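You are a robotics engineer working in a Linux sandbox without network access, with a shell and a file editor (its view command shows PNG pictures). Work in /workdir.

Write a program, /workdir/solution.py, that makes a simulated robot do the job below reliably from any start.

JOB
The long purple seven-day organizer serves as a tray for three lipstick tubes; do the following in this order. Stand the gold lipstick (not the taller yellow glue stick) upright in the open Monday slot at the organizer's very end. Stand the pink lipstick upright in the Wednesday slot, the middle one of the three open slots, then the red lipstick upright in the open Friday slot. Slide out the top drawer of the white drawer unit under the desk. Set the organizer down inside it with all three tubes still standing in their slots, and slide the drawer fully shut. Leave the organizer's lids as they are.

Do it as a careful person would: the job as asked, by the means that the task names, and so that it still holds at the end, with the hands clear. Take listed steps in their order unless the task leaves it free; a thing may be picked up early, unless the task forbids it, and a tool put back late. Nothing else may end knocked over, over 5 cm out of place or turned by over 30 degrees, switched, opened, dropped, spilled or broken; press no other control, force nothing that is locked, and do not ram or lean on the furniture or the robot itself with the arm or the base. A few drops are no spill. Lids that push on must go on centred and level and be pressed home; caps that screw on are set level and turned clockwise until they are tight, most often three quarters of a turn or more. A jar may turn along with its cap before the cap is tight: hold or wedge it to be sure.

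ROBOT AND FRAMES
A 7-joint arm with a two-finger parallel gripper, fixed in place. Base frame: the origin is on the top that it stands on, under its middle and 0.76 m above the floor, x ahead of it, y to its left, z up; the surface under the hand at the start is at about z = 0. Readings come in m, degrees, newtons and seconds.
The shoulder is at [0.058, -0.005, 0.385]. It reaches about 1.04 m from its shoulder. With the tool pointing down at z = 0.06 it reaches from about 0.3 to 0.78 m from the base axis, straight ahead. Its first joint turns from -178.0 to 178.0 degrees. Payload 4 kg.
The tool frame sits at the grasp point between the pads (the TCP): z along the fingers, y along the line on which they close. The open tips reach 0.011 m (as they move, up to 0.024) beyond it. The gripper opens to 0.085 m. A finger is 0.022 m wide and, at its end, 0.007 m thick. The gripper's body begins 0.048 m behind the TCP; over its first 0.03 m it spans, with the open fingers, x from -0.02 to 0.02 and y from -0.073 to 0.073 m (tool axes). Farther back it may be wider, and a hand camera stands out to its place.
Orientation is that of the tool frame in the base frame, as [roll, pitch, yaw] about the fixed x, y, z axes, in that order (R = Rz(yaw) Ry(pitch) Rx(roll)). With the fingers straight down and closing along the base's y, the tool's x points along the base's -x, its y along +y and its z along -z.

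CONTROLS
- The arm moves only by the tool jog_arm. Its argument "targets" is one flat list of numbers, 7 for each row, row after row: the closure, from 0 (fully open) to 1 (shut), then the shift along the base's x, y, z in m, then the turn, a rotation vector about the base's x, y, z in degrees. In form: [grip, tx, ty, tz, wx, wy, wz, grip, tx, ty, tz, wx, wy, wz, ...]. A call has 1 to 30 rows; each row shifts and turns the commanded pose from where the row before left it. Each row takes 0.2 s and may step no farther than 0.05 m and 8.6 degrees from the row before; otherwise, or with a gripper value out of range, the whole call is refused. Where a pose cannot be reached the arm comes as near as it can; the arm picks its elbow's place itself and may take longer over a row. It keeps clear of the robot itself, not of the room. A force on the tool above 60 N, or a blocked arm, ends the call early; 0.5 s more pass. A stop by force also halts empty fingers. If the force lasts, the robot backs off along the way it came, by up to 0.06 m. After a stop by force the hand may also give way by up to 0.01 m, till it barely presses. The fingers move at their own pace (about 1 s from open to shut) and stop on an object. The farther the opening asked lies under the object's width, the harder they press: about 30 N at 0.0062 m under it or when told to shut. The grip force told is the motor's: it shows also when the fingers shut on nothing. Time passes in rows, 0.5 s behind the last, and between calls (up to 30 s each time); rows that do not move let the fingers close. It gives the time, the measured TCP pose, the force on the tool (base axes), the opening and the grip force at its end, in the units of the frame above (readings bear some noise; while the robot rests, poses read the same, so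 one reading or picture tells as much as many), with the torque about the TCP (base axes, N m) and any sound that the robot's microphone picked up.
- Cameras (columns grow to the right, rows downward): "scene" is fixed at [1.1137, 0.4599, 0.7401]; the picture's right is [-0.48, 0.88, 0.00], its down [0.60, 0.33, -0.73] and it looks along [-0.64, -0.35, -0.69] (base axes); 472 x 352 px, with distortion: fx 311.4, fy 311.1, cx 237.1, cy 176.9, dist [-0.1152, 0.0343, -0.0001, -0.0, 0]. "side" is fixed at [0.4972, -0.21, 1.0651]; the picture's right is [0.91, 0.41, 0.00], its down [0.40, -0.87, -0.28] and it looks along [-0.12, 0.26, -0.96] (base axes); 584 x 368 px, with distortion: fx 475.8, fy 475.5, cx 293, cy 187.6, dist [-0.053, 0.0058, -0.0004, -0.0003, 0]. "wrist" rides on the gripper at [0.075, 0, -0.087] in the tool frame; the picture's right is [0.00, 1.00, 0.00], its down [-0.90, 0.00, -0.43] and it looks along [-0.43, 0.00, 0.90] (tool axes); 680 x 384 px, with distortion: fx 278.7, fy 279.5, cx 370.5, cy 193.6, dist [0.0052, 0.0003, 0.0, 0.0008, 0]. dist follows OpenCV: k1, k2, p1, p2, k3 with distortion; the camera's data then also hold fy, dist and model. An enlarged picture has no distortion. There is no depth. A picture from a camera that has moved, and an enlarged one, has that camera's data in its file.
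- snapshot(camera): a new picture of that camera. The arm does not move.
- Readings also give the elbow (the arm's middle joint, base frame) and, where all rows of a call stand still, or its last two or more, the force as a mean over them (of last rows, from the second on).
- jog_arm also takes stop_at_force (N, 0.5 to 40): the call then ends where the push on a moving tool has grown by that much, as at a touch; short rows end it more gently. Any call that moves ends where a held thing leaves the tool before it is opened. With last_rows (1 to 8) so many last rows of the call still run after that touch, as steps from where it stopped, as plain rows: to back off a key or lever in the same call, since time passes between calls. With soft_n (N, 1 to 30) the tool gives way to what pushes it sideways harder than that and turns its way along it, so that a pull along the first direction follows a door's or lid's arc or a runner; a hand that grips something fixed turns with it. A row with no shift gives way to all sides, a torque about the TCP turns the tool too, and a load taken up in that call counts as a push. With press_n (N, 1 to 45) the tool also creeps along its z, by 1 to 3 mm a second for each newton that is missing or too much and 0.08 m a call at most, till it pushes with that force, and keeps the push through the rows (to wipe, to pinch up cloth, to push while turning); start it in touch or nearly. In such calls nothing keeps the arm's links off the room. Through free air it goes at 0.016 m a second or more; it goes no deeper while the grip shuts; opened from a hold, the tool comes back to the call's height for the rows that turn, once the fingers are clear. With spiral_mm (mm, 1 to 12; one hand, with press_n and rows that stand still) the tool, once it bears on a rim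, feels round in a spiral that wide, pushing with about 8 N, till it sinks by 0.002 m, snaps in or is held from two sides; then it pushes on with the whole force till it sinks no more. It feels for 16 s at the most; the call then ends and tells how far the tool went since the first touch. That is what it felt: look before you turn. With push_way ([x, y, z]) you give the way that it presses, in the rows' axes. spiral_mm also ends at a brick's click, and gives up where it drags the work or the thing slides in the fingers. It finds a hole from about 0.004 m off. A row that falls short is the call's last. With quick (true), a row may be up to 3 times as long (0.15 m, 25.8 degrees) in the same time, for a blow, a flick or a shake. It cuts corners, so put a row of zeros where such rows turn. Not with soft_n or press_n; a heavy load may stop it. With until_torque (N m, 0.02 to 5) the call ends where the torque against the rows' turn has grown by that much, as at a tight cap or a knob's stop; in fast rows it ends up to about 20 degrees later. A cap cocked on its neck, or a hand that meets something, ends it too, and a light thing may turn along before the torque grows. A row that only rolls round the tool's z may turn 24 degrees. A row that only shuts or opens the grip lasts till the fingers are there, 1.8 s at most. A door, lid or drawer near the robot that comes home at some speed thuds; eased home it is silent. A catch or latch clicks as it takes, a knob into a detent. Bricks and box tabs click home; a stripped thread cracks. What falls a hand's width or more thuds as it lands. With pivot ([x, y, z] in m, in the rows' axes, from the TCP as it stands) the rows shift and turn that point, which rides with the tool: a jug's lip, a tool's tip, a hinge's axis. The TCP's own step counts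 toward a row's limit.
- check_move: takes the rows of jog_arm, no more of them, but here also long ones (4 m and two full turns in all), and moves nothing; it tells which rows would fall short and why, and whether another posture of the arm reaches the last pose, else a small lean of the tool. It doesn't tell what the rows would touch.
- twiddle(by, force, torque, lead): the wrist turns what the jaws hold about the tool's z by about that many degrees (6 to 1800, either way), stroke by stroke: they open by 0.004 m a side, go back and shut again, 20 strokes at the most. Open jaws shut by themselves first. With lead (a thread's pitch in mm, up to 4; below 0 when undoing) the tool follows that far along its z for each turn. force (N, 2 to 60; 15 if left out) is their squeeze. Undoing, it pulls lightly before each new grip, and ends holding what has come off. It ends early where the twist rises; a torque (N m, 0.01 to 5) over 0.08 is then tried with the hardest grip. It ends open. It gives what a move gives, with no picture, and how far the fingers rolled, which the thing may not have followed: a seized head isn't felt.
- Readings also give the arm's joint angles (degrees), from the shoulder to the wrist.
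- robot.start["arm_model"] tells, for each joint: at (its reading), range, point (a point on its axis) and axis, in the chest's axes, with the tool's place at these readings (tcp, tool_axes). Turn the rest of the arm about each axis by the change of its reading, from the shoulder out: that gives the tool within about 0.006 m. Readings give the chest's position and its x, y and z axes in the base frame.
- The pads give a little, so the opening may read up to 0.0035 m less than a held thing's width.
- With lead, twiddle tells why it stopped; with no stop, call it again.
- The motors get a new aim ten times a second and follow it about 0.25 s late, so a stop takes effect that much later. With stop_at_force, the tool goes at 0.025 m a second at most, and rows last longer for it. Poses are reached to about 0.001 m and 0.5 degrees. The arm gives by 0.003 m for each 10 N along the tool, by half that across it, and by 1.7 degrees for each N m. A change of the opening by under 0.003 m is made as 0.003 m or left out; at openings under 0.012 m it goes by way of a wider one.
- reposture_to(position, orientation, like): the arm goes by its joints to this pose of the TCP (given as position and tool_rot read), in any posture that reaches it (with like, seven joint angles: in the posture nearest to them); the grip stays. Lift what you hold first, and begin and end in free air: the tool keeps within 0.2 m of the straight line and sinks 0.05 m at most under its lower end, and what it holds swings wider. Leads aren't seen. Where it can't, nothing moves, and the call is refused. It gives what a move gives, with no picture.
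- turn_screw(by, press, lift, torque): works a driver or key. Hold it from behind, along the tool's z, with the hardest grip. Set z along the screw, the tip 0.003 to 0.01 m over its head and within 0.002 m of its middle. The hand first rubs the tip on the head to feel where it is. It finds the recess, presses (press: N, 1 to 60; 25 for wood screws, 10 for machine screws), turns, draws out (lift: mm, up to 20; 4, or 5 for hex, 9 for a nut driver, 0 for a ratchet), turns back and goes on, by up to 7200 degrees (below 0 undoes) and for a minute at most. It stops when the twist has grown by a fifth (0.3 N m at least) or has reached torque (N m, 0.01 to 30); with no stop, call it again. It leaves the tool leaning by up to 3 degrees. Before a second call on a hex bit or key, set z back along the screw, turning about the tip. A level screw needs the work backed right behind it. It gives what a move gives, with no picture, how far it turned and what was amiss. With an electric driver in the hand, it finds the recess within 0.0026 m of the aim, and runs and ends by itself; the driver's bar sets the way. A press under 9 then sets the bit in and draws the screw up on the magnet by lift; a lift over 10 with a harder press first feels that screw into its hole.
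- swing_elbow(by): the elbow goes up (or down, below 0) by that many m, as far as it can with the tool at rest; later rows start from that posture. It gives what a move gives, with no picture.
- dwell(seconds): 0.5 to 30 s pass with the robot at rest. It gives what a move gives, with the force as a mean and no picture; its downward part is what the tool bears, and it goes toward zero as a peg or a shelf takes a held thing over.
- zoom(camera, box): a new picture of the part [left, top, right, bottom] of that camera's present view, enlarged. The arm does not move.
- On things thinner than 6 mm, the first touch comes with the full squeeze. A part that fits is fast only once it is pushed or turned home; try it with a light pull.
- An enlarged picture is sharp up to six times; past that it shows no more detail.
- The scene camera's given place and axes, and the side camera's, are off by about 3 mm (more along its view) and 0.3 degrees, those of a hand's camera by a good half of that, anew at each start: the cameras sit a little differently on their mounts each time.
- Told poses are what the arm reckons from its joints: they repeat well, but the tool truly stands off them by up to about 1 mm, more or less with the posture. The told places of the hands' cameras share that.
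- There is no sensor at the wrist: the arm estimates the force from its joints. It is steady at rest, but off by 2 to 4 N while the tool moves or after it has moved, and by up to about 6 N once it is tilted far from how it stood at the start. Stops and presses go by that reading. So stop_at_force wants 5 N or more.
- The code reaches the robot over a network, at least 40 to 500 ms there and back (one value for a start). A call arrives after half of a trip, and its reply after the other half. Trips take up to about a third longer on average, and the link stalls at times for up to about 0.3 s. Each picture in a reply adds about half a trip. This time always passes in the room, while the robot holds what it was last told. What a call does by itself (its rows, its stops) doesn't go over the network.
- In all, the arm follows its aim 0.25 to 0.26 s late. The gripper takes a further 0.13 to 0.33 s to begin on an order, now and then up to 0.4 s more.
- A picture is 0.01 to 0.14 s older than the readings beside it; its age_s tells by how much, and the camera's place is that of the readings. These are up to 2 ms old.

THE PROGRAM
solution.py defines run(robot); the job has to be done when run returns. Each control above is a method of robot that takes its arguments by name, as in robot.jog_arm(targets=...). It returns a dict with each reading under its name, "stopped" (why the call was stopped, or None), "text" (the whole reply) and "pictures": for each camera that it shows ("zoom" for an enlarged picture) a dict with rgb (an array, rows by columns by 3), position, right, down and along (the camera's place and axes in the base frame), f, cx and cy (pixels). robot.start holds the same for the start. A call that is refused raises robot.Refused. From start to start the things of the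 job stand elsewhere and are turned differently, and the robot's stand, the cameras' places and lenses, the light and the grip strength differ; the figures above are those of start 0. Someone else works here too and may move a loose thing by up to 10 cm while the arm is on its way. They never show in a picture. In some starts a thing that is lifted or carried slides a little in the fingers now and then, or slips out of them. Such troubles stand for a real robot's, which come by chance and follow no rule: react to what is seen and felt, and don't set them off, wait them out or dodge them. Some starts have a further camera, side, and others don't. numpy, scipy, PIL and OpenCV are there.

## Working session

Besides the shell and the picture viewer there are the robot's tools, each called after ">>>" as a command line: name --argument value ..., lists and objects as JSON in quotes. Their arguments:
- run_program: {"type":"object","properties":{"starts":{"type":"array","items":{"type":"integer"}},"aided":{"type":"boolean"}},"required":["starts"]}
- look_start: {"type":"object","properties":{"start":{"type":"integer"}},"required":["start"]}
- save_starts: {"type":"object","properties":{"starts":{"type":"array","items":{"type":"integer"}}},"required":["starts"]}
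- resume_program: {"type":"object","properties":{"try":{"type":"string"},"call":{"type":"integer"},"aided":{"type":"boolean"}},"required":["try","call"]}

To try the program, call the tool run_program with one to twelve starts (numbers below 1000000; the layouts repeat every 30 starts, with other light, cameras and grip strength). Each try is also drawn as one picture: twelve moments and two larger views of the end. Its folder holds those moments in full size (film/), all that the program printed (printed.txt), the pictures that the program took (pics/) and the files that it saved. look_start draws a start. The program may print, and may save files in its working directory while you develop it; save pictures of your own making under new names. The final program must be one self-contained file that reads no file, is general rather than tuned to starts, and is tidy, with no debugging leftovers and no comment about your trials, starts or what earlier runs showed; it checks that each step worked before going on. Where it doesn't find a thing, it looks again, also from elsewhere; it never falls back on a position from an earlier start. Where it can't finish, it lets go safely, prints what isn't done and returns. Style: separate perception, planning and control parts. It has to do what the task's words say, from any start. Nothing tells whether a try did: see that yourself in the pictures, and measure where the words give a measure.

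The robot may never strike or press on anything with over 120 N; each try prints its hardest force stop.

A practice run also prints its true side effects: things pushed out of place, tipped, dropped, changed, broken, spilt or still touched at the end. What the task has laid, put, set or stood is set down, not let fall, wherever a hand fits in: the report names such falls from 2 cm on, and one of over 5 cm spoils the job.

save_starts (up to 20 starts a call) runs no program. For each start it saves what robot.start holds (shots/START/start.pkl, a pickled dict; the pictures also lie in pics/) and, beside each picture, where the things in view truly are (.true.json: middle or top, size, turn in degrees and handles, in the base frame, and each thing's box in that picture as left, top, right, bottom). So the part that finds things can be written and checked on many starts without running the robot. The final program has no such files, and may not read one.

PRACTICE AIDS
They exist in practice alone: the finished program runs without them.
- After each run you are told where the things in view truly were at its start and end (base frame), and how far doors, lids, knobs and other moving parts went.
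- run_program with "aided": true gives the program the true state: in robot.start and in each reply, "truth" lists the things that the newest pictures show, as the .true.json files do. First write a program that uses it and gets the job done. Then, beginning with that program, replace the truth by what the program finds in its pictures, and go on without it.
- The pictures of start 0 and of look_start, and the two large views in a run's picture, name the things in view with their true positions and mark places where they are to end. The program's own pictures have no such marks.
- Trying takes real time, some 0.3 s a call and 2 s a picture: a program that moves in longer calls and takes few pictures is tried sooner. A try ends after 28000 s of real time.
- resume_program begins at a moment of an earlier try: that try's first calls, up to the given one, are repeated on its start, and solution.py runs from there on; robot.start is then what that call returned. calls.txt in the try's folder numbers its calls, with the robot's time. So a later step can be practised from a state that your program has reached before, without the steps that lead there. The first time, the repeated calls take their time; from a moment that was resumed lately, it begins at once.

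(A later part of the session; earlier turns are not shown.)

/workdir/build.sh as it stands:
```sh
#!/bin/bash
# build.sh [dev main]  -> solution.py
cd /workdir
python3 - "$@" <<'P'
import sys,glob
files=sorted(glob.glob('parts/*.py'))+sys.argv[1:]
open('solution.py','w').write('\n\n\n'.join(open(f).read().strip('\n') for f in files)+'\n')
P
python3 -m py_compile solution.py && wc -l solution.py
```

```bash
cd /workdir && cat parts/80_job.py; cat dev/wrap.py
```

```text
# ------------------------------------------------------------------ control: the job

HAND_OVER, WIDE_OPEN = 0.145, 0.3


class Job:
    """The steps of the job. Each one checks its result and raises Trouble where it has gone wrong."""

    def __init__(self, robot):
        self.arm = Arm(robot)
        self.eye = Eye(robot, self.arm)
        self.world = World()
        self.done = False

    # -- getting about

    def way_to(self, goal):
        return route(self.world.room(), self.arm.aim, goal, hand_boxes(self.arm.width, self.world.load()))

    def travel(self, goal, speed=0.2):
        for pose in self.way_to(goal):
            self.arm.go(pose, speed)

    def straighten(self):
        """Lift the empty hand high up and bring the arm into its plain posture."""
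        arm = self.arm
        home, joints = home_pose(arm.aim.p)
        for pose in self.way_to(Pose(home.p, arm.aim.R)):
            arm.move(pose)
        arm.reposture(home, joints)

    def look_from(self, tool):
        self.travel(tool)
        return self.eye.look()

    def first_in_reach(self, tools, purpose, hover=0.0):
        """The first of the poses that the arm can get to, by way of a stop `hover` above it."""
        for tool in tools[:20]:
            if self.arm.reaches(*self.way_to(tool.shifted(hover * UP)), tool):
                return tool
        raise Trouble(f"there is no clear way to {purpose}")

    def look_at(self, point, yaws):
        tools = close_views(self.world.room(), self.arm.aim, point, yaws)
        return self.look_from(self.first_in_reach(tools, "a close look"))

    # -- keeping track of the things

    def places_to_search(self):
        world = self.world
        if world.tray:
            yield world.tray.p
        if world.drawer:
            yield world.drawer.at(0, -0.15, 0)
        for view in self.eye.fixed_views():
            tray = find_tray(view, world.levels())
            if tray:
                yield tray.p
        for way in (0, 30, -30, 65, -65):
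            yield 0.55 * heading(way)

    def survey(self):
        """Look from high up, at one place after another, until the organizer, the edge and the tubes are known."""
        world, found, all_views = self.world, None, []
        self.arm.open(0.02)
        for focus in self.places_to_search():
            self.straighten()
            views = [self.look_from(tool) for tool in lookouts(focus)]
            all_views += views
            found = next(filter(None, (find_tray(view, world.levels(), world.tray) for view in views)), found)
            world.tray = found or world.tray
            world.edge = world.edge or find_desk_edge(views, focus)
            for colour in world.waiting():
                tube = find_tube(views, colour, world.levels(), found)
                if tube:
                    world.note_tube(colour, tube)
            if found and world.edge and len(world.tubes()) == len(SLOTS):
                known = placed(TRAY, found) + [piece for tube in world.tubes().values() for piece in placed(TUBE, tube)]
                world.clutter = find_clutter(all_views + list(self.eye.fixed_views()), found.p, known, world.edge)
                return
        raise Trouble("not all of the things are in sight")

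    def track_tray(self, view):
        """Note where the view shows the organizer; returns how far that is from where it was."""
        world = self.world
        tray = find_tray(view, world.levels(), world.tray)
        if tray is None:
            raise Trouble("the organizer is not where it was")
        distance, angle = world.tray.gap(tray)
        world.tray = tray
        return distance + np.radians(angle) * TRAY_HALF_LENGTH

    def calibrate(self):
        """Measure the hand camera's offset by seeing the organizer from two sides."""
        tools, trays = [], []
        for side in (50, -50):
            self.track_tray(self.look_at(self.world.tray.p, [bearing(self.world.tray.p) + side]))
            tools.append(self.arm.pose)
            trays.append(self.world.tray)
        offset = camera_offset(tools, trays)
        if np.linalg.norm(offset) > 0.008:
            raise Trouble("the organizer was not at the same place in two views")
        self.eye.offset, self.eye.calibrated = offset, True
        self.world.tray = trays[-1].shifted(-tools[-1].R @ offset)

    def inspect_tray(self):
        """Look at the organizer from near by, and note which tubes stand in their slots."""
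        world = self.world
        for _ in range(3):
            view = self.look_at(world.tray.p, (world.tray.yaw + 90, world.tray.yaw - 90))
            if self.track_tray(view) < 0.03:
                break
        world.seated = {}
        for colour in SLOTS:
            tube = colour not in world.loose and tube_in_slot(view, world.tray, colour)
            if tube:
                world.note_tube(colour, tube)
        return view

    def inspect_tube(self, colour):
        """Measure a tube that lies or leans from two sides, and tell its cap from its foot."""
        world, views = self.world, []
        middle = tube_middle(world.loose[colour])
        for side in (50, -50):
            view = self.look_at(middle - 0.03 * UP, bearing(middle) + side + np.array([0, 20, -20]))
            views.append(self.eye.zoom(view, middle, 0.13))
        tube = find_tube(views, colour, world.levels(), world.tray)
        if tube is None:
            del world.loose[colour]
            raise Trouble(f"the {colour} tube is not where it was")
        tube = fit(views, TUBE, tube, colour, (0.003, 0.003, 0.003, 5, 5, 0), reach=0.003)
        world.loose[colour] = cap_first(views[-1], tube, colour) if tube.tilt > 50 else tube

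    # -- the tubes

    def hover_over_tube(self, colour):
        """Bring the open hand over the tube, following it if it has been moved; returns the gripping pose."""
        world = self.world
        for _ in range(4):
            if world.loose[colour].tilt > 8:
                self.inspect_tube(colour)
            tube = world.loose[colour]
            openings = dict(tube_grips(world.room(colour), tube, slot_floor(world.tray, SLOTS[colour])))
            tool = self.first_in_reach(list(openings), f"the {colour} tube", 0.06)
            self.arm.open(openings[tool])
            seen = find_tube([self.look_from(tool.shifted(0.06 * UP))], colour, world.levels(), world.tray)
            if seen is None:
                del world.loose[colour]
                raise Trouble(f"the {colour} tube is not where it was")
            shift = tube_middle(seen) - tube_middle(tube)
            if np.linalg.norm(shift) < 0.007 and abs(seen.R[:, 2] @ tube.R[:, 2]) > 0.98:
                world.loose[colour] = tube.shifted(shift)
                return tool.shifted(shift)
            world.loose[colour] = seen
        raise Trouble(f"the {colour} tube does not stay in one place")

    def take_tube(self, colour):
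        arm, world = self.arm, self.world
        tool = self.hover_over_tube(colour)
        tube = world.loose.pop(colour)
        arm.go(tool.shifted(0.05 * UP), 0.05)
        arm.go(tool, 0.025, stop_at_force=8)
        arm.grip(2 * TUBE_RADIUS, TUBE_SQUEEZE)
        world.held, world.grip = colour, arm.pose.inverse() @ tube
        world.grip.p[1] = 0.0
        arm.go(tool.shifted(0.04 * UP), 0.06)
        self.look_at_hold()

    def look_at_hold(self):
        """See whether the tube has shifted between the fingers; returns the view."""
        view, tool, world = self.eye.look(), self.arm.pose, self.world
        tube = held_tube(view, tool, world.held, tool @ world.grip)
        if tube:
            world.grip = tool.inverse() @ tube
        return view

    def release_tube(self):
        """Let go of the tube and wipe the pads down along it. Returns False, holding it again, if it clings."""
        arm, world = self.arm, self.world
        rest = arm.pose @ world.grip
        arm.open(RELEASE_OPENING)
        arm.move(arm.aim.shifted(-0.004 * UP), 0.012, stop_at_force=6)
        arm.go(arm.aim.shifted(0.035 * UP), 0.04)
        if tube_clings(self.eye.look(), arm.pose, arm.width, world.held, world.grip, rest):
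            arm.grip(2 * TUBE_RADIUS, TUBE_SQUEEZE)
            return False
        world.held = None
        arm.go(arm.aim.shifted(0.035 * UP), 0.06)
        return True

    def set_tube_aside(self):
        """Put the held tube on a free part of the desk."""
        arm, world = self.arm, self.world
        tool = self.first_in_reach(aside_poses(world.room(), world.edge, arm.aim, world.grip), "a free place", 0.04)
        self.travel(tool.shifted(0.04 * UP), 0.12)
        self.look_at_hold()
        colour, tube = world.held, arm.aim @ world.grip
        if tube.tilt < 50:
            arm.go(standing(arm.aim, world.grip, tube.p * [1, 1, 0] + 0.02 * UP), 0.05)
        arm.touch_down(0.05)
        tube = arm.pose @ world.grip
        if not self.release_tube():
            raise Trouble(f"the {colour} tube clings to a finger")
        world.loose[colour] = Pose(tube.p * [1, 1, 0]) if tube.tilt < 50 else tube

    def hover_over_slot(self, day):
        """Carry the held tube over its slot, following the organizer if it has been moved."""
        arm, world = self.arm, self.world
        for _ in range(4):
            tools = slot_poses(world.room(), arm.aim, world.grip, world.tray, day)
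            tool = self.first_in_reach(tools, "the slot", 0.09)
            self.travel(tool.shifted(0.09 * UP), 0.12)
            if self.track_tray(self.look_at_hold()) < 0.01:
                arm.go(standing(arm.aim, world.grip, slot_floor(world.tray, day) + 0.035 * UP), 0.06)
                if self.track_tray(self.look_at_hold()) < 0.006:
                    return
        raise Trouble("the organizer does not stay in one place")

    def insert_tube(self, colour):
        arm, world, day = self.arm, self.world, SLOTS[colour]
        for _ in range(3):
            self.hover_over_slot(day)
            arm.go(standing(arm.aim, world.grip, slot_floor(world.tray, day) + 0.024 * UP), 0.03)
            touched = arm.touch_down(0.05)
            self.track_tray(self.eye.look())
            if touched and foot_in_slot(world.tray, colour, arm.pose @ world.grip) and self.release_tube():
                return
            arm.go(arm.aim.shifted(0.05 * UP), 0.05)
        raise Trouble(f"the {colour} tube does not go into its slot")

    def seat_tube(self, colour):
        """Stand a tube in its slot, or on the desk first if the grip that it allowed is too slanted."""
        self.take_tube(colour)
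        if self.world.grip.tilt < 143:
            self.set_tube_aside()
            return
        self.insert_tube(colour)
        self.inspect_tray()
        if colour not in self.world.seated:
            raise Trouble(f"the {colour} tube is not standing in its slot")

    # -- the drawer

    def find_drawer(self):
        world = self.world
        self.arm.open(MAX_OPENING)
        for tool in front_views(world.edge, world.tray.p):
            views = [self.look_from(tool)]
            handle = find_top_handle(views[0], world.edge)
            if handle:
                views.append(self.look_from(drawer_view(Drawer(handle), 0.08)))
                for reach in (0.01, 0.004):
                    handle = fit(views, HANDLE, handle, "brass", (0.01, 0.01, 0.01, 0, 0, 2), reach)
                if drawer_travel(views[1], handle) is not None:
                    world.drawer = Drawer(handle)
                    return
        raise Trouble("the top drawer's handle is not in sight")

    def read_drawer(self):
        drawer = self.world.drawer
        for out in (0.08, 0.0):
            pulled = drawer_travel(self.look_from(drawer_view(drawer, out)), drawer.shut)
            if pulled is not None:
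                drawer.pulled = pulled
                return
        raise Trouble("the top drawer's handle is not in sight")

    def slide_drawer(self, way_in, width, target):
        """Grip the drawer and slide it until it stands out by `target`; the last bit home goes by feel."""
        arm, drawer = self.arm, self.world.drawer
        far, near, grip = way_in(drawer)
        begin, way = drawer.pulled, np.sign(target - drawer.pulled)
        arm.open(width + 0.02)
        self.travel(far)
        arm.go(near, 0.12)
        try:
            arm.go(grip, 0.025, stop_at_force=8)
            arm.grip(width)
            start = arm.pose.p
            for speed in (0.05, 0.03):
                left = way * (max(target, 0.015) - drawer.pulled)
                if left > 0.003:
                    arm.move(arm.aim.shifted(way * left * drawer.out), speed, loaded=True)
                    arm.check_hold()
                    drawer.pulled = begin + (arm.pose.p - start) @ drawer.out
            if target == 0:
                arm.move(arm.aim.shifted(-0.06 * drawer.out), 0.012, loaded=True, stop_at_force=12)
                drawer.pulled = begin + (arm.pose.p - start) @ drawer.out
        finally:
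            arm.move(arm.pose, 0.05)
            arm.open(width + 0.02)
            for pose, speed in zip(way_in(drawer)[1::-1], (0.05, 0.12)):
                arm.move(pose, speed)
        self.read_drawer()

    def open_drawer(self):
        """Start the drawer by its handle, then take it by its rim, which stays within reach."""
        if self.world.drawer is None:
            self.find_drawer()
        drawer = self.world.drawer
        if drawer.pulled < HAND_OVER - 0.02:
            self.slide_drawer(handle_grip, 2 * HANDLE_RADIUS, HAND_OVER)
        if HAND_OVER - 0.02 <= drawer.pulled < WIDE_OPEN - 0.02:
            self.slide_drawer(rim_grip, FRONT_THICKNESS, WIDE_OPEN)
        if drawer.pulled < WIDE_OPEN - 0.02:
            raise Trouble("the drawer has not come out far enough")

    def close_drawer(self):
        drawer = self.world.drawer
        if drawer.pulled > HAND_OVER + 0.01:
            self.slide_drawer(rim_grip, FRONT_THICKNESS, HAND_OVER - 0.01)
        if drawer.pulled <= HAND_OVER + 0.01:
            self.slide_drawer(handle_grip, 2 * HANDLE_RADIUS, 0.0)
        if drawer.pulled > 0.003:
            raise Trouble("the drawer is not shut")

    # -- the organizer

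    def tray_is_in_order(self):
        """Check the tubes, and press the Thursday lid shut again if the fingers have lifted it."""
        arm, world = self.arm, self.world
        for presses in range(3):
            view = self.inspect_tray()
            if len(world.seated) < len(SLOTS):
                return False
            if presses == 2 or lid_angle([view], world.tray, THURSDAY, world.tubes().values()) < 7:
                return True
            above, *sweep = lid_press(world.tray)
            arm.open(TRAY_OPENING)
            self.travel(above)
            for pose in sweep:
                if arm.move(pose, 0.015, stop_at_force=6):
                    break
            arm.go(arm.aim.shifted(0.08 * UP), 0.05)

    def find_spot(self):
        drawer = self.world.drawer
        view = self.look_from(drawer_view(drawer, -0.17))
        spots = ranked((20 * (1 - bareness(view, spot)) + 0.1 * k, spot) for k, spot in enumerate(drawer_spots(drawer)))
        if bareness(view, spots[0]) < 0.85:
            raise Trouble("there is no free place in the drawer")
        return spots[0]

    def take_tray(self):
        arm, world = self.arm, self.world
        arm.open(TRAY_OPENING)
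        for _ in range(4):
            tool = self.first_in_reach(tray_grips(world.room("tray"), world.tray), "the organizer", 0.09)
            if self.track_tray(self.look_from(tool.shifted(0.09 * UP))) < 0.006:
                break
        else:
            raise Trouble("the organizer does not stay in one place")
        tool = min(tray_grips(world.room("tray"), world.tray), key=lambda pose: pose.gap(tool)[1])
        arm.go(tool.shifted(0.085 * UP), 0.05)
        arm.go(tool, 0.025, stop_at_force=8)
        arm.grip(TRAY_GRIP_WIDTH)
        world.held, world.grip = "tray", arm.pose.inverse() @ world.tray
        arm.go(tool.shifted(0.03 * UP), 0.04)

    def set_tray_down(self, spot):
        """Carry the held organizer to a place, either end first, and stand it there."""
        arm, world = self.arm, self.world
        tools = [spot.nudged([0, 0, 0, 0, 0, flip]) @ world.grip.inverse() for flip in (0, 180)]
        self.travel(min(tools, key=lambda tool: abs(tool.roll)).shifted(0.03 * UP), 0.08)
        if not arm.touch_down(0.05):
            raise Trouble("the organizer found nothing to stand on")
        world.tray, world.held = arm.pose @ world.grip, None
        arm.open(TRAY_OPENING)
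        arm.go(arm.aim.shifted(0.1 * UP), 0.06)

    # -- the whole

    def step(self):
        """Do what is next."""
        world = self.world
        if world.edge is None or len(world.tubes()) < len(SLOTS):
            self.survey()
        elif not self.eye.calibrated:
            self.calibrate()
        elif world.waiting():
            self.seat_tube(world.waiting()[0])
        elif not world.stowed:
            self.open_drawer()
            spot = self.find_spot()
            self.straighten()
            if self.tray_is_in_order():
                self.take_tray()
                self.set_tray_down(spot)
        elif world.drawer.pulled < WIDE_OPEN - 0.02 or self.tray_is_in_order():
            self.close_drawer()
            self.done = True

    def let_go(self):
        """Put down what the hand still holds, open it and lift it clear."""
        arm, world = self.arm, self.world
        arm.wait(1.0)
        if arm.holding:
            try:
                if world.held == "tray":
                    self.set_tray_down(world.tray)
                else:
                    self.set_tube_aside()
            except Trouble:
                if arm.holding:
                    arm.move(arm.aim.shifted(-0.3 * UP), 0.025, stop_at_force=6)
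        opening = max(arm.width, (arm.gripped or 0.0) + 0.016)
        world.held = None
        arm.open(opening)
        arm.move(Pose([*arm.aim.p[:2], max(arm.aim.p[2], 0.16)], arm.aim.R), 0.06)

    def recover(self):
        self.let_go()
        if self.world.drawer:
            self.read_drawer()
        self.straighten()
        if self.world.tray and not (self.world.stowed and self.world.drawer.pulled < WIDE_OPEN - 0.02):
            try:
                self.inspect_tray()
            except Trouble:
                self.survey()

    def undone(self):
        world = self.world
        steps = [f"standing the {colour} tube in its slot" for colour in world.waiting()]
        steps += [] if world.tray and world.stowed else ["putting the organizer in the drawer"]
        return ", ".join(steps + ["shutting the drawer on it"])


def run(robot):
    job, troubles, upset = Job(robot), 0, False
    for _ in range(40):
        try:
            if upset:
                job.recover()
            else:
                job.step()
            upset = False
        except (Trouble, robot.Refused) as trouble:
            print(f"Trouble: {trouble}")
            troubles, upset = troubles + 1, True
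        if job.done:
            print("The job is done.")
            return
        if troubles > 10:
            break
    job.let_go()
    print(f"Not done: {job.undone()}.")
_run=run
def run(robot):
    import pickle,traceback,time,inspect,builtins
    shots=[]; L=open('log.txt','w'); st={'arm':None}
    def lg(*a): builtins.print(*a,file=L); L.flush()
    def pr(*a): lg('##',*a); builtins.print(*a)
    globals()['print']=pr
    def who(): return '<'.join([f.function for f in inspect.stack(0) if f.function in Job.__dict__ and f.function not in('step','travel','look_from')][:2])
    def fmt(x):
        if isinstance(x,Pose): return f"({(x.p*1e3).round(1).tolist()} y{x.yaw:.1f} t{x.tilt:.1f})"
        if isinstance(x,np.ndarray): return str(x.round(4).tolist()) if x.size<5 else f'n={len(x)}'
        if isinstance(x,float): return f'{x:.4f}'
        return str(x)
    def tr(r):
        T=r.get('truth')
        if not T: return ''
        return ' TRUE '+' '.join(f"{t['name'][:4]}{t['centre']}y{t['yaw']}t{t['tilt']}" for t in T if t['name'] in('lipstick','pill organizer'))+''.join(f" {t['name'][-12:]}={t['now']}" for t in T if 'thursday' in t['name'] or 'top drawer' in t['name'])
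    oj=Arm._jog
    def jog(self,rows,**o):
        st['arm']=self; s=oj(self,rows,**o); r=self.reading
        known=('time','position','tool_rot','ft_force','wrist_torque','gripper_width','finger_force','joint angles','elbow','chest','joints allow','mean force','stops so far')
        lg(f"{r['time']:.0f}",who(),len(rows),np.round(r['position'],4).tolist(),np.round(r['tool_rot']).astype(int).tolist(),'F',np.round(r['ft_force']).astype(int).tolist(),'w',r['gripper_width'],round(r['finger_force']),np.round(r['joint angles']).astype(int).tolist(),[l[:70] for l in r['text'].split('\n') if not l.startswith(known)] or '')
        return s
    Arm._jog=jog
    orp=Arm.reposture
    def rp(self,g,j):
        orp(self,g,j); r=self.reading; lg(f"{r['time']:.0f}",'REPOSTURE',np.round(r['position'],3).tolist(),np.round(r['joint angles']).astype(int).tolist(),r['stopped'])
    Arm.reposture=rp
    ofh=Eye._from_hand
    def fh(self,reply):
        v=ofh(self,reply); (p,)=reply['pictures'].values(); a=self.arm
        q={k:x for k,x in p.items() if k!='rgb'}; q['png']=cv2.imencode('.png',np.asarray(p['rgb']))[1]
        shots.append(dict(tag=who(),pic=q,truth=reply.get('truth',[]),p=a.pose.p,R=a.pose.R,width=a.width,off=self.offset.copy()))
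        lg('  PIC',len(shots)-1,tr(reply)); return v
    Eye._from_hand=fh
    def spy(n):
        f=globals()[n]
        def g(*a,**k):
            t=time.time(); x=f(*a,**k); lg('   ',n,[b for b in a if isinstance(b,str)] or '',fmt(x),f'{time.time()-t:.1f}s'); return x
        globals()[n]=g
    for n in 'find_tray find_tube held_tube tube_in_slot tube_clings cap_first lid_angle find_desk_edge find_top_handle drawer_travel bareness find_clutter camera_offset'.split(): spy(n)
    orr=Arm.reaches
    def reaches(self,*g):
        x=orr(self,*g)
        if not x: lg('    unreachable',fmt(g[-1]))
        return x
    Arm.reaches=reaches
    try: _run(robot)
    except Exception: pr(traceback.format_exc())
    finally: pickle.dump(shots,open('shots.pkl','wb'))
```

```bash
cd /workdir && ./build.sh && grep -n "tube_clings\|REPOSTURE\|##" runs/016_start*/log.txt | head -60
```

```text
1605 solution.py
runs/016_start21/log.txt:5:13 REPOSTURE [0.47, 0.172, 0.35] [19, 22, -5, 90, 2, 68, -4] None
runs/016_start21/log.txt:56:    tube_clings ['gold'] False 0.0s
runs/016_start21/log.txt:92:    tube_clings ['pink'] False 0.0s
runs/016_start21/log.txt:128:    tube_clings ['red'] False 0.0s
runs/016_start21/log.txt:190:251 REPOSTURE [0.15, 0.477, 0.35] [78, 27, -2, 82, 1, 71, -8] None
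runs/016_start21/log.txt:254:## The job is done.
runs/016_start31/log.txt:5:13 REPOSTURE [0.458, 0.202, 0.35] [24, 22, -4, 90, 1, 68, -4] None
runs/016_start31/log.txt:57:    tube_clings ['gold'] False 0.0s
runs/016_start31/log.txt:92:    tube_clings ['pink'] False 0.0s
runs/016_start31/log.txt:129:    tube_clings ['red'] False 0.1s
runs/016_start31/log.txt:195:255 REPOSTURE [0.458, 0.2, 0.35] [25, 22, -3, 90, 1, 68, -4] None
runs/016_start31/log.txt:260:## The job is done.
runs/016_start38/log.txt:5:14 REPOSTURE [0.475, 0.156, 0.349] [18, 21, -3, 91, 1, 68, -3] None
runs/016_start38/log.txt:55:    tube_clings ['gold'] False 0.0s
runs/016_start38/log.txt:90:    tube_clings ['pink'] False 0.0s
runs/016_start38/log.txt:126:    tube_clings ['red'] False 0.0s
runs/016_start38/log.txt:188:246 REPOSTURE [0.451, 0.215, 0.35] [28, 22, -1, 90, 0, 68, -4] None
runs/016_start38/log.txt:252:## The job is done.
runs/016_start45/log.txt:5:13 REPOSTURE [0.314, 0.39, 0.35] [56, 24, -1, 86, 0, 70, -6] None
runs/016_start45/log.txt:56:    tube_clings ['gold'] False 0.0s
runs/016_start45/log.txt:91:    tube_clings ['pink'] False 0.0s
runs/016_start45/log.txt:127:    tube_clings ['red'] False 0.0s
runs/016_start45/log.txt:189:255 REPOSTURE [0.452, 0.214, 0.35] [28, 22, -1, 90, 1, 68, -4] None
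runs/016_start45/log.txt:253:## The job is done.
```

>>> run_program --starts '[50,53,47,32,34,52]'

```text
start 50: the program ran to its end; ended at 377 s after 200 calls; force stops 0; side effects: none; picture: runs/017_start50/film.png
truly, at the start (base frame, m): lipstick middle [0.49, -0.05, 0.033], turned 0.0 degrees; pill organizer Monday cell top [0.711, -0.057, 0.004], turned 82.0 degrees; lipstick middle [0.65, -0.06, 0.033], turned 0.0 degrees; pill organizer Wednesday cell top [0.72, 0.004, 0.004], turned 82.0 degrees; lipstick middle [0.47, 0.04, 0.033], turned 0.0 degrees; pill organizer Friday cell top [0.728, 0.066, 0.004], turned 82.0 degrees; desk top drawer middle [0.765, -0.13, -0.171], slid to 0.0 (shut 0.0, open 0.447); pill organizer middle [0.724, 0.035, 0.01], turned 82.0 degrees; badge press lever middle [0.43, -0.207, 0.117], turned to -0.0 degrees (shut 0.0, open 21.0); seal embosser lever middle [0.58, -0.168, 0.046], turned to -0.0 degrees (shut 0.0, open 7.0); lipstick cap middle [0.49, -0.05, 0.052], turned 0.0 degrees; badge press middle [0.43, -0.25, 0.07], turned 180.0 degrees; seal embosser middle [0.58, -0.19, 0.02], turned 180.0 degrees; lipstick cap middle [0.65, -0.06, 0.052], turned 0.0 degrees; heat press start button middle [0.625, -0.338, 0.017], slid to -0.0 (shut 0.0, open 0.002); pill organizer monday lid middle [0.677, -0.052, 0.039], turned to 125.0 degrees (shut 0.0, open 125.0)
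truly, at the end (base frame, m): lipstick middle [0.575, -0.029, -0.169], turned -97.0 degrees; lipstick middle [0.696, -0.029, -0.169], turned -97.0 degrees; desk top drawer middle [0.765, -0.13, -0.171], slid to 0.0 (shut 0.0, open 0.447); pill organizer middle [0.665, -0.029, -0.196], turned 0.0 degrees; pill organizer wednesday lid middle [0.634, 0.005, -0.167], turned to 125.0 degrees (shut 0.0, open 125.0); pill organizer monday lid middle [0.572, 0.005, -0.167], turned to 125.0 degrees (shut 0.0, open 125.0); pill organizer friday lid middle [0.696, 0.005, -0.167], turned to 125.0 degrees (shut 0.0, open 125.0); lipstick cap middle [0.635, -0.028, -0.151], turned -67.0 degrees; lipstick cap middle [0.575, -0.029, -0.151], turned -97.0 degrees; lipstick cap middle [0.696, -0.029, -0.151], turned -97.0 degrees; eraser middle [0.87, 0.01, 0.006], turned -150.0 degrees; crumpled paper middle [0.919, 0.076, 0.023], turned 40.0 degrees; pill organizer tuesday lid middle [0.603, -0.032, -0.184], turned to -0.0 degrees (shut 0.0, open 125.0); pill organizer thursday lid middle [0.665, -0.032, -0.184], turned to -0.0 degrees (shut 0.0, open 125.0); pill organizer saturday lid middle [0.727, -0.032, -0.184], turned to -0.0 degrees (shut 0.0, open 125.0); pill organizer sunday lid middle [0.758, -0.031, -0.184], turned to -0.0 degrees (shut 0.0, open 125.0)
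truly, parts that move: desk top drawer slides from 0 (shut) to 447 (open) mm: 0 at the start, 0 to 300.8 on the way, 0 at the end; badge press lever turns from 0 (shut) to 21 (open) degrees: -0 at the start, -0 to -0 on the way, -0 at the end; seal embosser lever turns from 0 (shut) to 7 (open) degrees: -0 at the start, -0 to -0 on the way, -0 at the end; heat press start button slides from 0 (shut) to 2 (open) mm: -0 at the start, -0 to -0 on the way, -0 at the end; pill organizer monday lid turns from 0 (shut) to 125 (open) degrees: 125 at the start, 125 to 125 on the way, 125 at the end; pill organizer friday lid turns from 0 (shut) to 125 (open) degrees: 125 at the start, 125 to 125 on the way, 125 at the end; pill organizer wednesday lid turns from 0 (shut) to 125 (open) degrees: 125 at the start, 125 to 125 on the way, 125 at the end; pill organizer saturday lid turns from 0 (shut) to 125 (open) degrees: -0 at the start, -0 to -0 on the way, -0 at the end
The job is done.

start 53: the program ran to its end; ended at 345 s after 199 calls; force stops 0; side effects: none; picture: runs/017_start53/film.png
truly, at the start (base frame, m): lipstick middle [0.49, -0.05, 0.033], turned 0.0 degrees; pill organizer Monday cell top [0.551, 0.104, 0.004], turned -1.0 degrees; lipstick middle [0.65, -0.06, 0.033], turned 0.0 degrees; pill organizer Wednesday cell top [0.613, 0.103, 0.004], turned -1.0 degrees; lipstick middle [0.47, 0.04, 0.033], turned 0.0 degrees; pill organizer Friday cell top [0.675, 0.103, 0.004], turned -1.0 degrees; desk top drawer middle [0.765, -0.13, -0.171], slid to 0.0 (shut 0.0, open 0.447); pill organizer middle [0.644, 0.103, 0.01], turned -1.0 degrees; lipstick cap middle [0.47, 0.04, 0.052], turned 0.0 degrees; lipstick cap middle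 [0.49, -0.05, 0.052], turned 0.0 degrees; pill organizer monday lid middle [0.551, 0.138, 0.039], turned to 125.0 degrees (shut 0.0, open 125.0); pill organizer tuesday lid middle [0.582, 0.101, 0.022], turned to -0.0 degrees (shut 0.0, open 125.0); pill organizer wednesday lid middle [0.613, 0.137, 0.039], turned to 125.0 degrees (shut 0.0, open 125.0); badge press lever middle [0.43, -0.207, 0.117], turned to -0.0 degrees (shut 0.0, open 21.0); pill organizer thursday lid middle [0.644, 0.1, 0.022], turned to -0.0 degrees (shut 0.0, open 125.0); pill organizer friday lid middle [0.675, 0.137, 0.039], turned to 125.0 degrees (shut 0.0, open 125.0)
truly, at the end (base frame, m): desk top drawer middle [0.765, -0.13, -0.171], slid to 0.0 (shut 0.0, open 0.447); pill organizer middle [0.664, -0.032, -0.196], turned 0.0 degrees; pill organizer wednesday lid middle [0.633, 0.002, -0.167], turned to 124.6 degrees (shut 0.0, open 125.0); pill organizer monday lid middle [0.571, 0.002, -0.167], turned to 125.0 degrees (shut 0.0, open 125.0); pill organizer friday lid middle [0.695, 0.002, -0.167], turned to 125.0 degrees (shut 0.0, open 125.0); lipstick cap middle [0.63, -0.031, -0.151], turned 91.0 degrees; lipstick cap middle [0.57, -0.03, -0.151], turned 106.0 degrees; lipstick cap middle [0.695, -0.031, -0.151], turned 91.0 degrees; eraser middle [0.87, 0.01, 0.006], turned -150.0 degrees; crumpled paper middle [0.919, 0.076, 0.023], turned 40.0 degrees; pill organizer tuesday lid middle [0.602, -0.035, -0.184], turned to -0.0 degrees (shut 0.0, open 125.0); pill organizer thursday lid middle [0.664, -0.035, -0.184], turned to -0.0 degrees (shut 0.0, open 125.0); pill organizer saturday lid middle [0.726, -0.035, -0.184], turned to -0.0 degrees (shut 0.0, open 125.0);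 pill organizer sunday lid middle [0.757, -0.035, -0.184], turned to -0.0 degrees (shut 0.0, open 125.0); blank coaster middle [0.72, -0.14, 0.003], turned 0.0 degrees; seal embosser lever middle [0.58, -0.168, 0.046], turned to -0.0 degrees (shut 0.0, open 7.0)
truly, parts that move: desk top drawer slides from 0 (shut) to 447 (open) mm: 0 at the start, 0 to 300.7 on the way, 0 at the end; pill organizer monday lid turns from 0 (shut) to 125 (open) degrees: 125 at the start, 125 to 125 on the way, 125 at the end; pill organizer tuesday lid turns from 0 (shut) to 125 (open) degrees: -0 at the start, -0 to -0 on the way, -0 at the end; pill organizer wednesday lid turns from 0 (shut) to 125 (open) degrees: 125 at the start, 124.5 to 125 on the way, 124.6 at the end; badge press lever turns from 0 (shut) to 21 (open) degrees: -0 at the start, -0 to -0 on the way, -0 at the end; pill organizer thursday lid turns from 0 (shut) to 125 (open) degrees: -0 at the start, -0 to -0 on the way, -0 at the end; pill organizer friday lid turns from 0 (shut) to 125 (open) degrees: 125 at the start, 125 to 125 on the way, 125 at the end; pill organizer saturday lid turns from 0 (shut) to 125 (open) degrees: -0 at the start, -0 to -0 on the way, -0 at the end
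The job is done.

start 47: the program ran to its end; ended at 345 s after 199 calls; force stops 0; side effects: none; picture: runs/017_start47/film.png
truly, at the start (base frame, m): lipstick middle [0.346, 0.276, 0.033], turned 45.0 degrees; pill organizer Monday cell top [0.294, 0.41, 0.004], turned 53.0 degrees; lipstick middle [0.467, 0.382, 0.033], turned 45.0 degrees; pill organizer Wednesday cell top [0.331, 0.46, 0.004], turned 53.0 degrees; pill organizer Friday cell top [0.369, 0.509, 0.004], turned 53.0 degrees; desk top drawer middle [0.598, 0.413, -0.171], slid to 0.0 (shut 0.0, open 0.447); pill organizer middle [0.35, 0.484, 0.01], turned 53.0 degrees; badge press lever middle [0.415, 0.122, 0.117], turned to -0.0 degrees (shut 0.0, open 21.0); seal embosser lever middle [0.494, 0.256, 0.046], turned to -0.0 degrees (shut 0.0, open 7.0); lipstick cap middle [0.346, 0.276, 0.052], turned 45.0 degrees; seal embosser middle [0.509, 0.24, 0.02], turned -135.0 degrees; badge press middle [0.445, 0.092, 0.07], turned -135.0 degrees; lipstick cap middle [0.467, 0.382, 0.052], turned 45.0 degrees; heat press start button middle [0.646, 0.167, 0.017], slid to -0.0 (shut 0.0, open 0.002); lipstick cap middle [0.269, 0.325, 0.052], turned 45.0 degrees; blank coaster middle [0.573, 0.375, 0.003], turned 45.0 degrees
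truly, at the end (base frame, m): desk top drawer middle [0.598, 0.413, -0.171], slid to 0.0 (shut 0.0, open 0.447); pill organizer middle [0.457, 0.415, -0.196], turned 45.0 degrees; pill organizer wednesday lid middle [0.411, 0.417, -0.167], turned to 125.0 degrees (shut 0.0, open 125.0); pill organizer monday lid middle [0.367, 0.373, -0.167], turned to 125.0 degrees (shut 0.0, open 125.0); pill organizer friday lid middle [0.455, 0.461, -0.167], turned to 125.0 degrees (shut 0.0, open 125.0); lipstick cap middle [0.435, 0.393, -0.151], turned -8.0 degrees; lipstick cap middle [0.389, 0.349, -0.151], turned 127.0 degrees; lipstick cap middle [0.477, 0.433, -0.151], turned -37.0 degrees; eraser middle [0.573, 0.587, 0.006], turned -105.0 degrees; crumpled paper middle [0.561, 0.668, 0.023], turned 85.0 degrees; pill organizer tuesday lid middle [0.415, 0.369, -0.184], turned to -0.0 degrees (shut 0.0, open 125.0); pill organizer thursday lid middle [0.459, 0.412, -0.184], turned to 0.0 degrees (shut 0.0, open 125.0); pill organizer saturday lid middle [0.503, 0.456, -0.184], turned to -0.0 degrees (shut 0.0, open 125.0); pill organizer sunday lid middle [0.525, 0.478, -0.184], turned to -0.0 degrees (shut 0.0, open 125.0); blank coaster middle [0.573, 0.375, 0.003], turned 45.0 degrees; seal embosser lever middle [0.494, 0.256, 0.046], turned to -0.0 degrees (shut 0.0, open 7.0)
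truly, parts that move: desk top drawer slides from 0 (shut) to 447 (open) mm: 0 at the start, 0 to 300 on the way, 0 at the end; badge press lever turns from 0 (shut) to 21 (open) degrees: -0 at the start, -0 to -0 on the way, -0 at the end; seal embosser lever turns from 0 (shut) to 7 (open) degrees: -0 at the start, -0 to -0 on the way, -0 at the end; heat press start button slides from 0 (shut) to 2 (open) mm: -0 at the start, -0 to -0 on the way, -0 at the end; pill organizer monday lid turns from 0 (shut) to 125 (open) degrees: 125 at the start, 125 to 125 on the way, 125 at the end; pill organizer wednesday lid turns from 0 (shut) to 125 (open) degrees: 125 at the start, 125 to 125 on the way, 125 at the end; pill organizer friday lid turns from 0 (shut) to 125 (open) degrees: 125 at the start, 125 to 125 on the way, 125 at the end; pill organizer tuesday lid turns from 0 (shut) to 125 (open) degrees: -0 at the start, -0 to -0 on the way, -0 at the end
The job is done.

start 32: the program ran to its end; ended at 348 s after 200 calls; force stops 0; side effects: none; picture: runs/017_start32/film.png
truly, at the start (base frame, m): lipstick middle [0.44, -0.05, 0.033], turned 0.0 degrees; pill organizer Monday cell top [0.502, 0.074, 0.004], turned 7.0 degrees; lipstick middle [0.6, -0.06, 0.033], turned 0.0 degrees; pill organizer Wednesday cell top [0.563, 0.082, 0.004], turned 7.0 degrees; lipstick middle [0.42, 0.04, 0.033], turned 0.0 degrees; pill organizer Friday cell top [0.625, 0.09, 0.004], turned 7.0 degrees; desk top drawer middle [0.715, -0.13, -0.171], slid to 0.0 (shut 0.0, open 0.447); pill organizer middle [0.594, 0.086, 0.01], turned 7.0 degrees; lipstick cap middle [0.42, 0.04, 0.052], turned 0.0 degrees; pill organizer monday lid middle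 [0.497, 0.108, 0.039], turned to 125.0 degrees (shut 0.0, open 125.0); pill organizer wednesday lid middle [0.559, 0.116, 0.039], turned to 125.0 degrees (shut 0.0, open 125.0)
truly, at the end (base frame, m): desk top drawer middle [0.715, -0.13, -0.171], slid to 0.0 (shut 0.0, open 0.447); pill organizer middle [0.617, -0.032, -0.196], turned 0.0 degrees; pill organizer wednesday lid middle [0.586, 0.002, -0.167], turned to 125.0 degrees (shut 0.0, open 125.0); pill organizer monday lid middle [0.524, 0.002, -0.167], turned to 125.0 degrees (shut 0.0, open 125.0); pill organizer friday lid middle [0.648, 0.002, -0.167], turned to 125.0 degrees (shut 0.0, open 125.0); lipstick cap middle [0.587, -0.031, -0.151], turned -82.0 degrees; lipstick cap middle [0.528, -0.031, -0.151], turned 83.0 degrees; lipstick cap middle [0.648, -0.03, -0.151], turned 82.0 degrees; eraser middle [0.82, 0.01, 0.006], turned -150.0 degrees; crumpled paper middle [0.869, 0.076, 0.023], turned 40.0 degrees; pill organizer tuesday lid middle [0.555, -0.035, -0.184], turned to -0.0 degrees (shut 0.0, open 125.0); pill organizer thursday lid middle [0.617, -0.035, -0.184], turned to -0.0 degrees (shut 0.0, open 125.0); pill organizer saturday lid middle [0.679, -0.035, -0.184], turned to -0.0 degrees (shut 0.0, open 125.0); pill organizer sunday lid middle [0.71, -0.034, -0.184], turned to -0.0 degrees (shut 0.0, open 125.0); blank coaster middle [0.67, -0.14, 0.003], turned 0.0 degrees; seal embosser lever middle [0.53, -0.168, 0.046], turned to -0.0 degrees (shut 0.0, open 7.0)
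truly, parts that move: desk top drawer slides from 0 (shut) to 447 (open) mm: 0 at the start, 0 to 300.4 on the way, 0 at the end; pill organizer monday lid turns from 0 (shut) to 125 (open) degrees: 125 at the start, 125 to 125 on the way, 125 at the end; pill organizer wednesday lid turns from 0 (shut) to 125 (open) degrees: 125 at the start, 125 to 125 on the way, 125 at the end; pill organizer friday lid turns from 0 (shut) to 125 (open) degrees: 125 at the start, 125 to 125 on the way, 125 at the end; pill organizer tuesday lid turns from 0 (shut) to 125 (open) degrees: -0 at the start, -0 to -0 on the way, -0 at the end; pill organizer thursday lid turns from 0 (shut) to 125 (open) degrees: -0 at the start, -0 to -0 on the way, -0 at the end; pill organizer saturday lid turns from 0 (shut) to 125 (open) degrees: -0 at the start, -0 to -0 on the way, -0 at the end; badge press lever turns from 0 (shut) to 21 (open) degrees: -0 at the start, -0 to -0 on the way, -0 at the end
The job is done.

start 34: the program ran to its end; ended at 384 s after 206 calls; force stops 0; side effects: none; picture: runs/017_start34/film.png
truly, at the start (base frame, m): lipstick middle [0.44, -0.05, 0.033], turned 0.0 degrees; pill organizer Monday cell top [0.707, 0.097, 0.004], turned -153.0 degrees; lipstick middle [0.6, -0.06, 0.033], turned 0.0 degrees; pill organizer Wednesday cell top [0.652, 0.069, 0.004], turned -153.0 degrees; lipstick middle [0.42, 0.04, 0.033], turned 0.0 degrees; pill organizer Friday cell top [0.596, 0.041, 0.004], turned -153.0 degrees; desk top drawer middle [0.715, -0.13, -0.171], slid to 0.0 (shut 0.0, open 0.447); pill organizer middle [0.624, 0.055, 0.01], turned -153.0 degrees; lipstick cap middle [0.42, 0.04, 0.052], turned 0.0 degrees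; lipstick cap middle [0.44, -0.05, 0.052], turned 0.0 degrees; pill organizer sunday lid middle [0.54, 0.015, 0.022], turned to -0.0 degrees (shut 0.0, open 125.0); lipstick cap middle [0.6, -0.06, 0.052], turned 0.0 degrees; pill organizer friday lid middle [0.612, 0.011, 0.039], turned to 125.0 degrees (shut 0.0, open 125.0); pill organizer saturday lid middle [0.567, 0.029, 0.022], turned to -0.0 degrees (shut 0.0, open 125.0); pill organizer thursday lid middle [0.623, 0.058, 0.022], turned to -0.0 degrees (shut 0.0, open 125.0); pill organizer wednesday lid middle [0.667, 0.039, 0.039], turned to 125.0 degrees (shut 0.0, open 125.0)
truly, at the end (base frame, m): desk top drawer middle [0.715, -0.13, -0.171], slid to 0.0 (shut 0.0, open 0.447); pill organizer middle [0.614, -0.032, -0.196], turned 180.0 degrees; lipstick cap middle [0.586, -0.032, -0.151], turned -87.0 degrees; lipstick cap middle [0.644, -0.033, -0.151], turned -72.0 degrees; eraser middle [0.82, 0.01, 0.006], turned -150.0 degrees; pill organizer saturday lid middle [0.552, -0.028, -0.184], turned to -0.0 degrees (shut 0.0, open 125.0); crumpled paper middle [0.869, 0.076, 0.023], turned 40.0 degrees; pill organizer thursday lid middle [0.614, -0.029, -0.184], turned to -0.0 degrees (shut 0.0, open 125.0); pill organizer sunday lid middle [0.521, -0.028, -0.184], turned to -0.0 degrees (shut 0.0, open 125.0); lipstick cap middle [0.703, -0.036, -0.151], turned 108.0 degrees; pill organizer tuesday lid middle [0.676, -0.029, -0.184], turned to -0.0 degrees (shut 0.0, open 125.0); pill organizer friday lid middle [0.583, -0.066, -0.167], turned to 125.0 degrees (shut 0.0, open 125.0); pill organizer wednesday lid middle [0.645, -0.066, -0.167], turned to 125.0 degrees (shut 0.0, open 125.0); pill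 organizer monday lid middle [0.707, -0.066, -0.167], turned to 125.0 degrees (shut 0.0, open 125.0); blank coaster middle [0.67, -0.14, 0.003], turned 0.0 degrees; seal embosser lever middle [0.53, -0.168, 0.046], turned to -0.0 degrees (shut 0.0, open 7.0)
truly, parts that move: desk top drawer slides from 0 (shut) to 447 (open) mm: 0 at the start, 0 to 299.8 on the way, 0 at the end; pill organizer sunday lid turns from 0 (shut) to 125 (open) degrees: -0 at the start, -0 to -0 on the way, -0 at the end; pill organizer friday lid turns from 0 (shut) to 125 (open) degrees: 125 at the start, 125 to 125 on the way, 125 at the end; pill organizer saturday lid turns from 0 (shut) to 125 (open) degrees: -0 at the start, -0 to -0 on the way, -0 at the end; pill organizer thursday lid turns from 0 (shut) to 125 (open) degrees: -0 at the start, -0 to -0 on the way, -0 at the end; pill organizer wednesday lid turns from 0 (shut) to 125 (open) degrees: 125 at the start, 125 to 125 on the way, 125 at the end; pill organizer tuesday lid turns from 0 (shut) to 125 (open) degrees: -0 at the start, -0 to -0 on the way, -0 at the end; badge press lever turns from 0 (shut) to 21 (open) degrees: -0 at the start, -0 to -0 on the way, -0 at the end
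The job is done.

start 52: the program ran to its end; ended at 333 s after 200 calls; force stops 0; side effects: none; picture: runs/017_start52/film.png
truly, at the start (base frame, m): lipstick middle [0.44, -0.05, 0.033], turned 0.0 degrees; pill organizer Monday cell top [0.55, 0.138, 0.004], turned -99.0 degrees; lipstick middle [0.6, -0.06, 0.033], turned 0.0 degrees; pill organizer Wednesday cell top [0.541, 0.077, 0.004], turned -99.0 degrees; lipstick middle [0.42, 0.04, 0.033], turned 0.0 degrees; pill organizer Friday cell top [0.531, 0.015, 0.004], turned -99.0 degrees; desk top drawer middle [0.715, -0.13, -0.171], slid to 0.0 (shut 0.0, open 0.447); pill organizer middle [0.536, 0.046, 0.01], turned -99.0 degrees; lipstick cap middle [0.6, -0.06, 0.052], turned 0.0 degrees; pill organizer friday lid middle [0.565, 0.01, 0.039], turned to 125.0 degrees (shut 0.0, open 125.0); lipstick cap middle [0.44, -0.05, 0.052], turned 0.0 degrees; pill organizer wednesday lid middle [0.574, 0.072, 0.039], turned to 125.0 degrees (shut 0.0, open 125.0); lipstick cap middle [0.42, 0.04, 0.052], turned 0.0 degrees; pill organizer saturday lid middle [0.524, -0.015, 0.022], turned to -0.0 degrees (shut 0.0, open 125.0); pill organizer thursday lid middle [0.533, 0.046, 0.022], turned to -0.0 degrees (shut 0.0, open 125.0); pill organizer sunday lid middle [0.519, -0.046, 0.022], turned to -0.0 degrees (shut 0.0, open 125.0)
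truly, at the end (base frame, m): lipstick middle [0.585, -0.033, -0.169], turned -96.0 degrees; desk top drawer middle [0.715, -0.13, -0.171], slid to 0.0 (shut 0.0, open 0.447); pill organizer middle [0.616, -0.033, -0.196], turned 180.0 degrees; lipstick cap middle [0.585, -0.033, -0.151], turned -96.0 degrees; lipstick cap middle [0.647, -0.034, -0.151], turned -97.0 degrees; eraser middle [0.82, 0.01, 0.006], turned -150.0 degrees; crumpled paper middle [0.869, 0.076, 0.023], turned 40.0 degrees; pill organizer saturday lid middle [0.554, -0.03, -0.184], turned to -0.0 degrees (shut 0.0, open 125.0); pill organizer thursday lid middle [0.616, -0.03, -0.184], turned to -0.0 degrees (shut 0.0, open 125.0); pill organizer sunday lid middle [0.523, -0.03, -0.184], turned to -0.0 degrees (shut 0.0, open 125.0); lipstick cap middle [0.708, -0.034, -0.151], turned -97.0 degrees; pill organizer tuesday lid middle [0.678, -0.03, -0.184], turned to -0.0 degrees (shut 0.0, open 125.0); pill organizer friday lid middle [0.585, -0.067, -0.167], turned to 125.0 degrees (shut 0.0, open 125.0); pill organizer wednesday lid middle [0.647, -0.067, -0.167], turned to 125.0 degrees (shut 0.0, open 125.0); pill organizer monday lid middle [0.709, -0.067, -0.167], turned to 125.0 degrees (shut 0.0, open 125.0); blank coaster middle [0.67, -0.14, 0.003], turned 0.0 degrees
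truly, parts that move: desk top drawer slides from 0 (shut) to 447 (open) mm: 0 at the start, 0 to 299.6 on the way, 0 at the end; pill organizer friday lid turns from 0 (shut) to 125 (open) degrees: 125 at the start, 125 to 125 on the way, 125 at the end; pill organizer wednesday lid turns from 0 (shut) to 125 (open) degrees: 125 at the start, 125 to 125 on the way, 125 at the end; pill organizer saturday lid turns from 0 (shut) to 125 (open) degrees: -0 at the start, -0 to -0 on the way, -0 at the end; pill organizer thursday lid turns from 0 (shut) to 125 (open) degrees: -0 at the start, -0 to -0 on the way, -0 at the end; pill organizer sunday lid turns from 0 (shut) to 125 (open) degrees: -0 at the start, -0 to -0 on the way, -0 at the end; pill organizer monday lid turns from 0 (shut) to 125 (open) degrees: 125 at the start, 125 to 125 on the way, 125 at the end; pill organizer tuesday lid turns from 0 (shut) to 125 (open) degrees: -0 at the start, -0 to -0 on the way, -0 at the end
The job is done.
```

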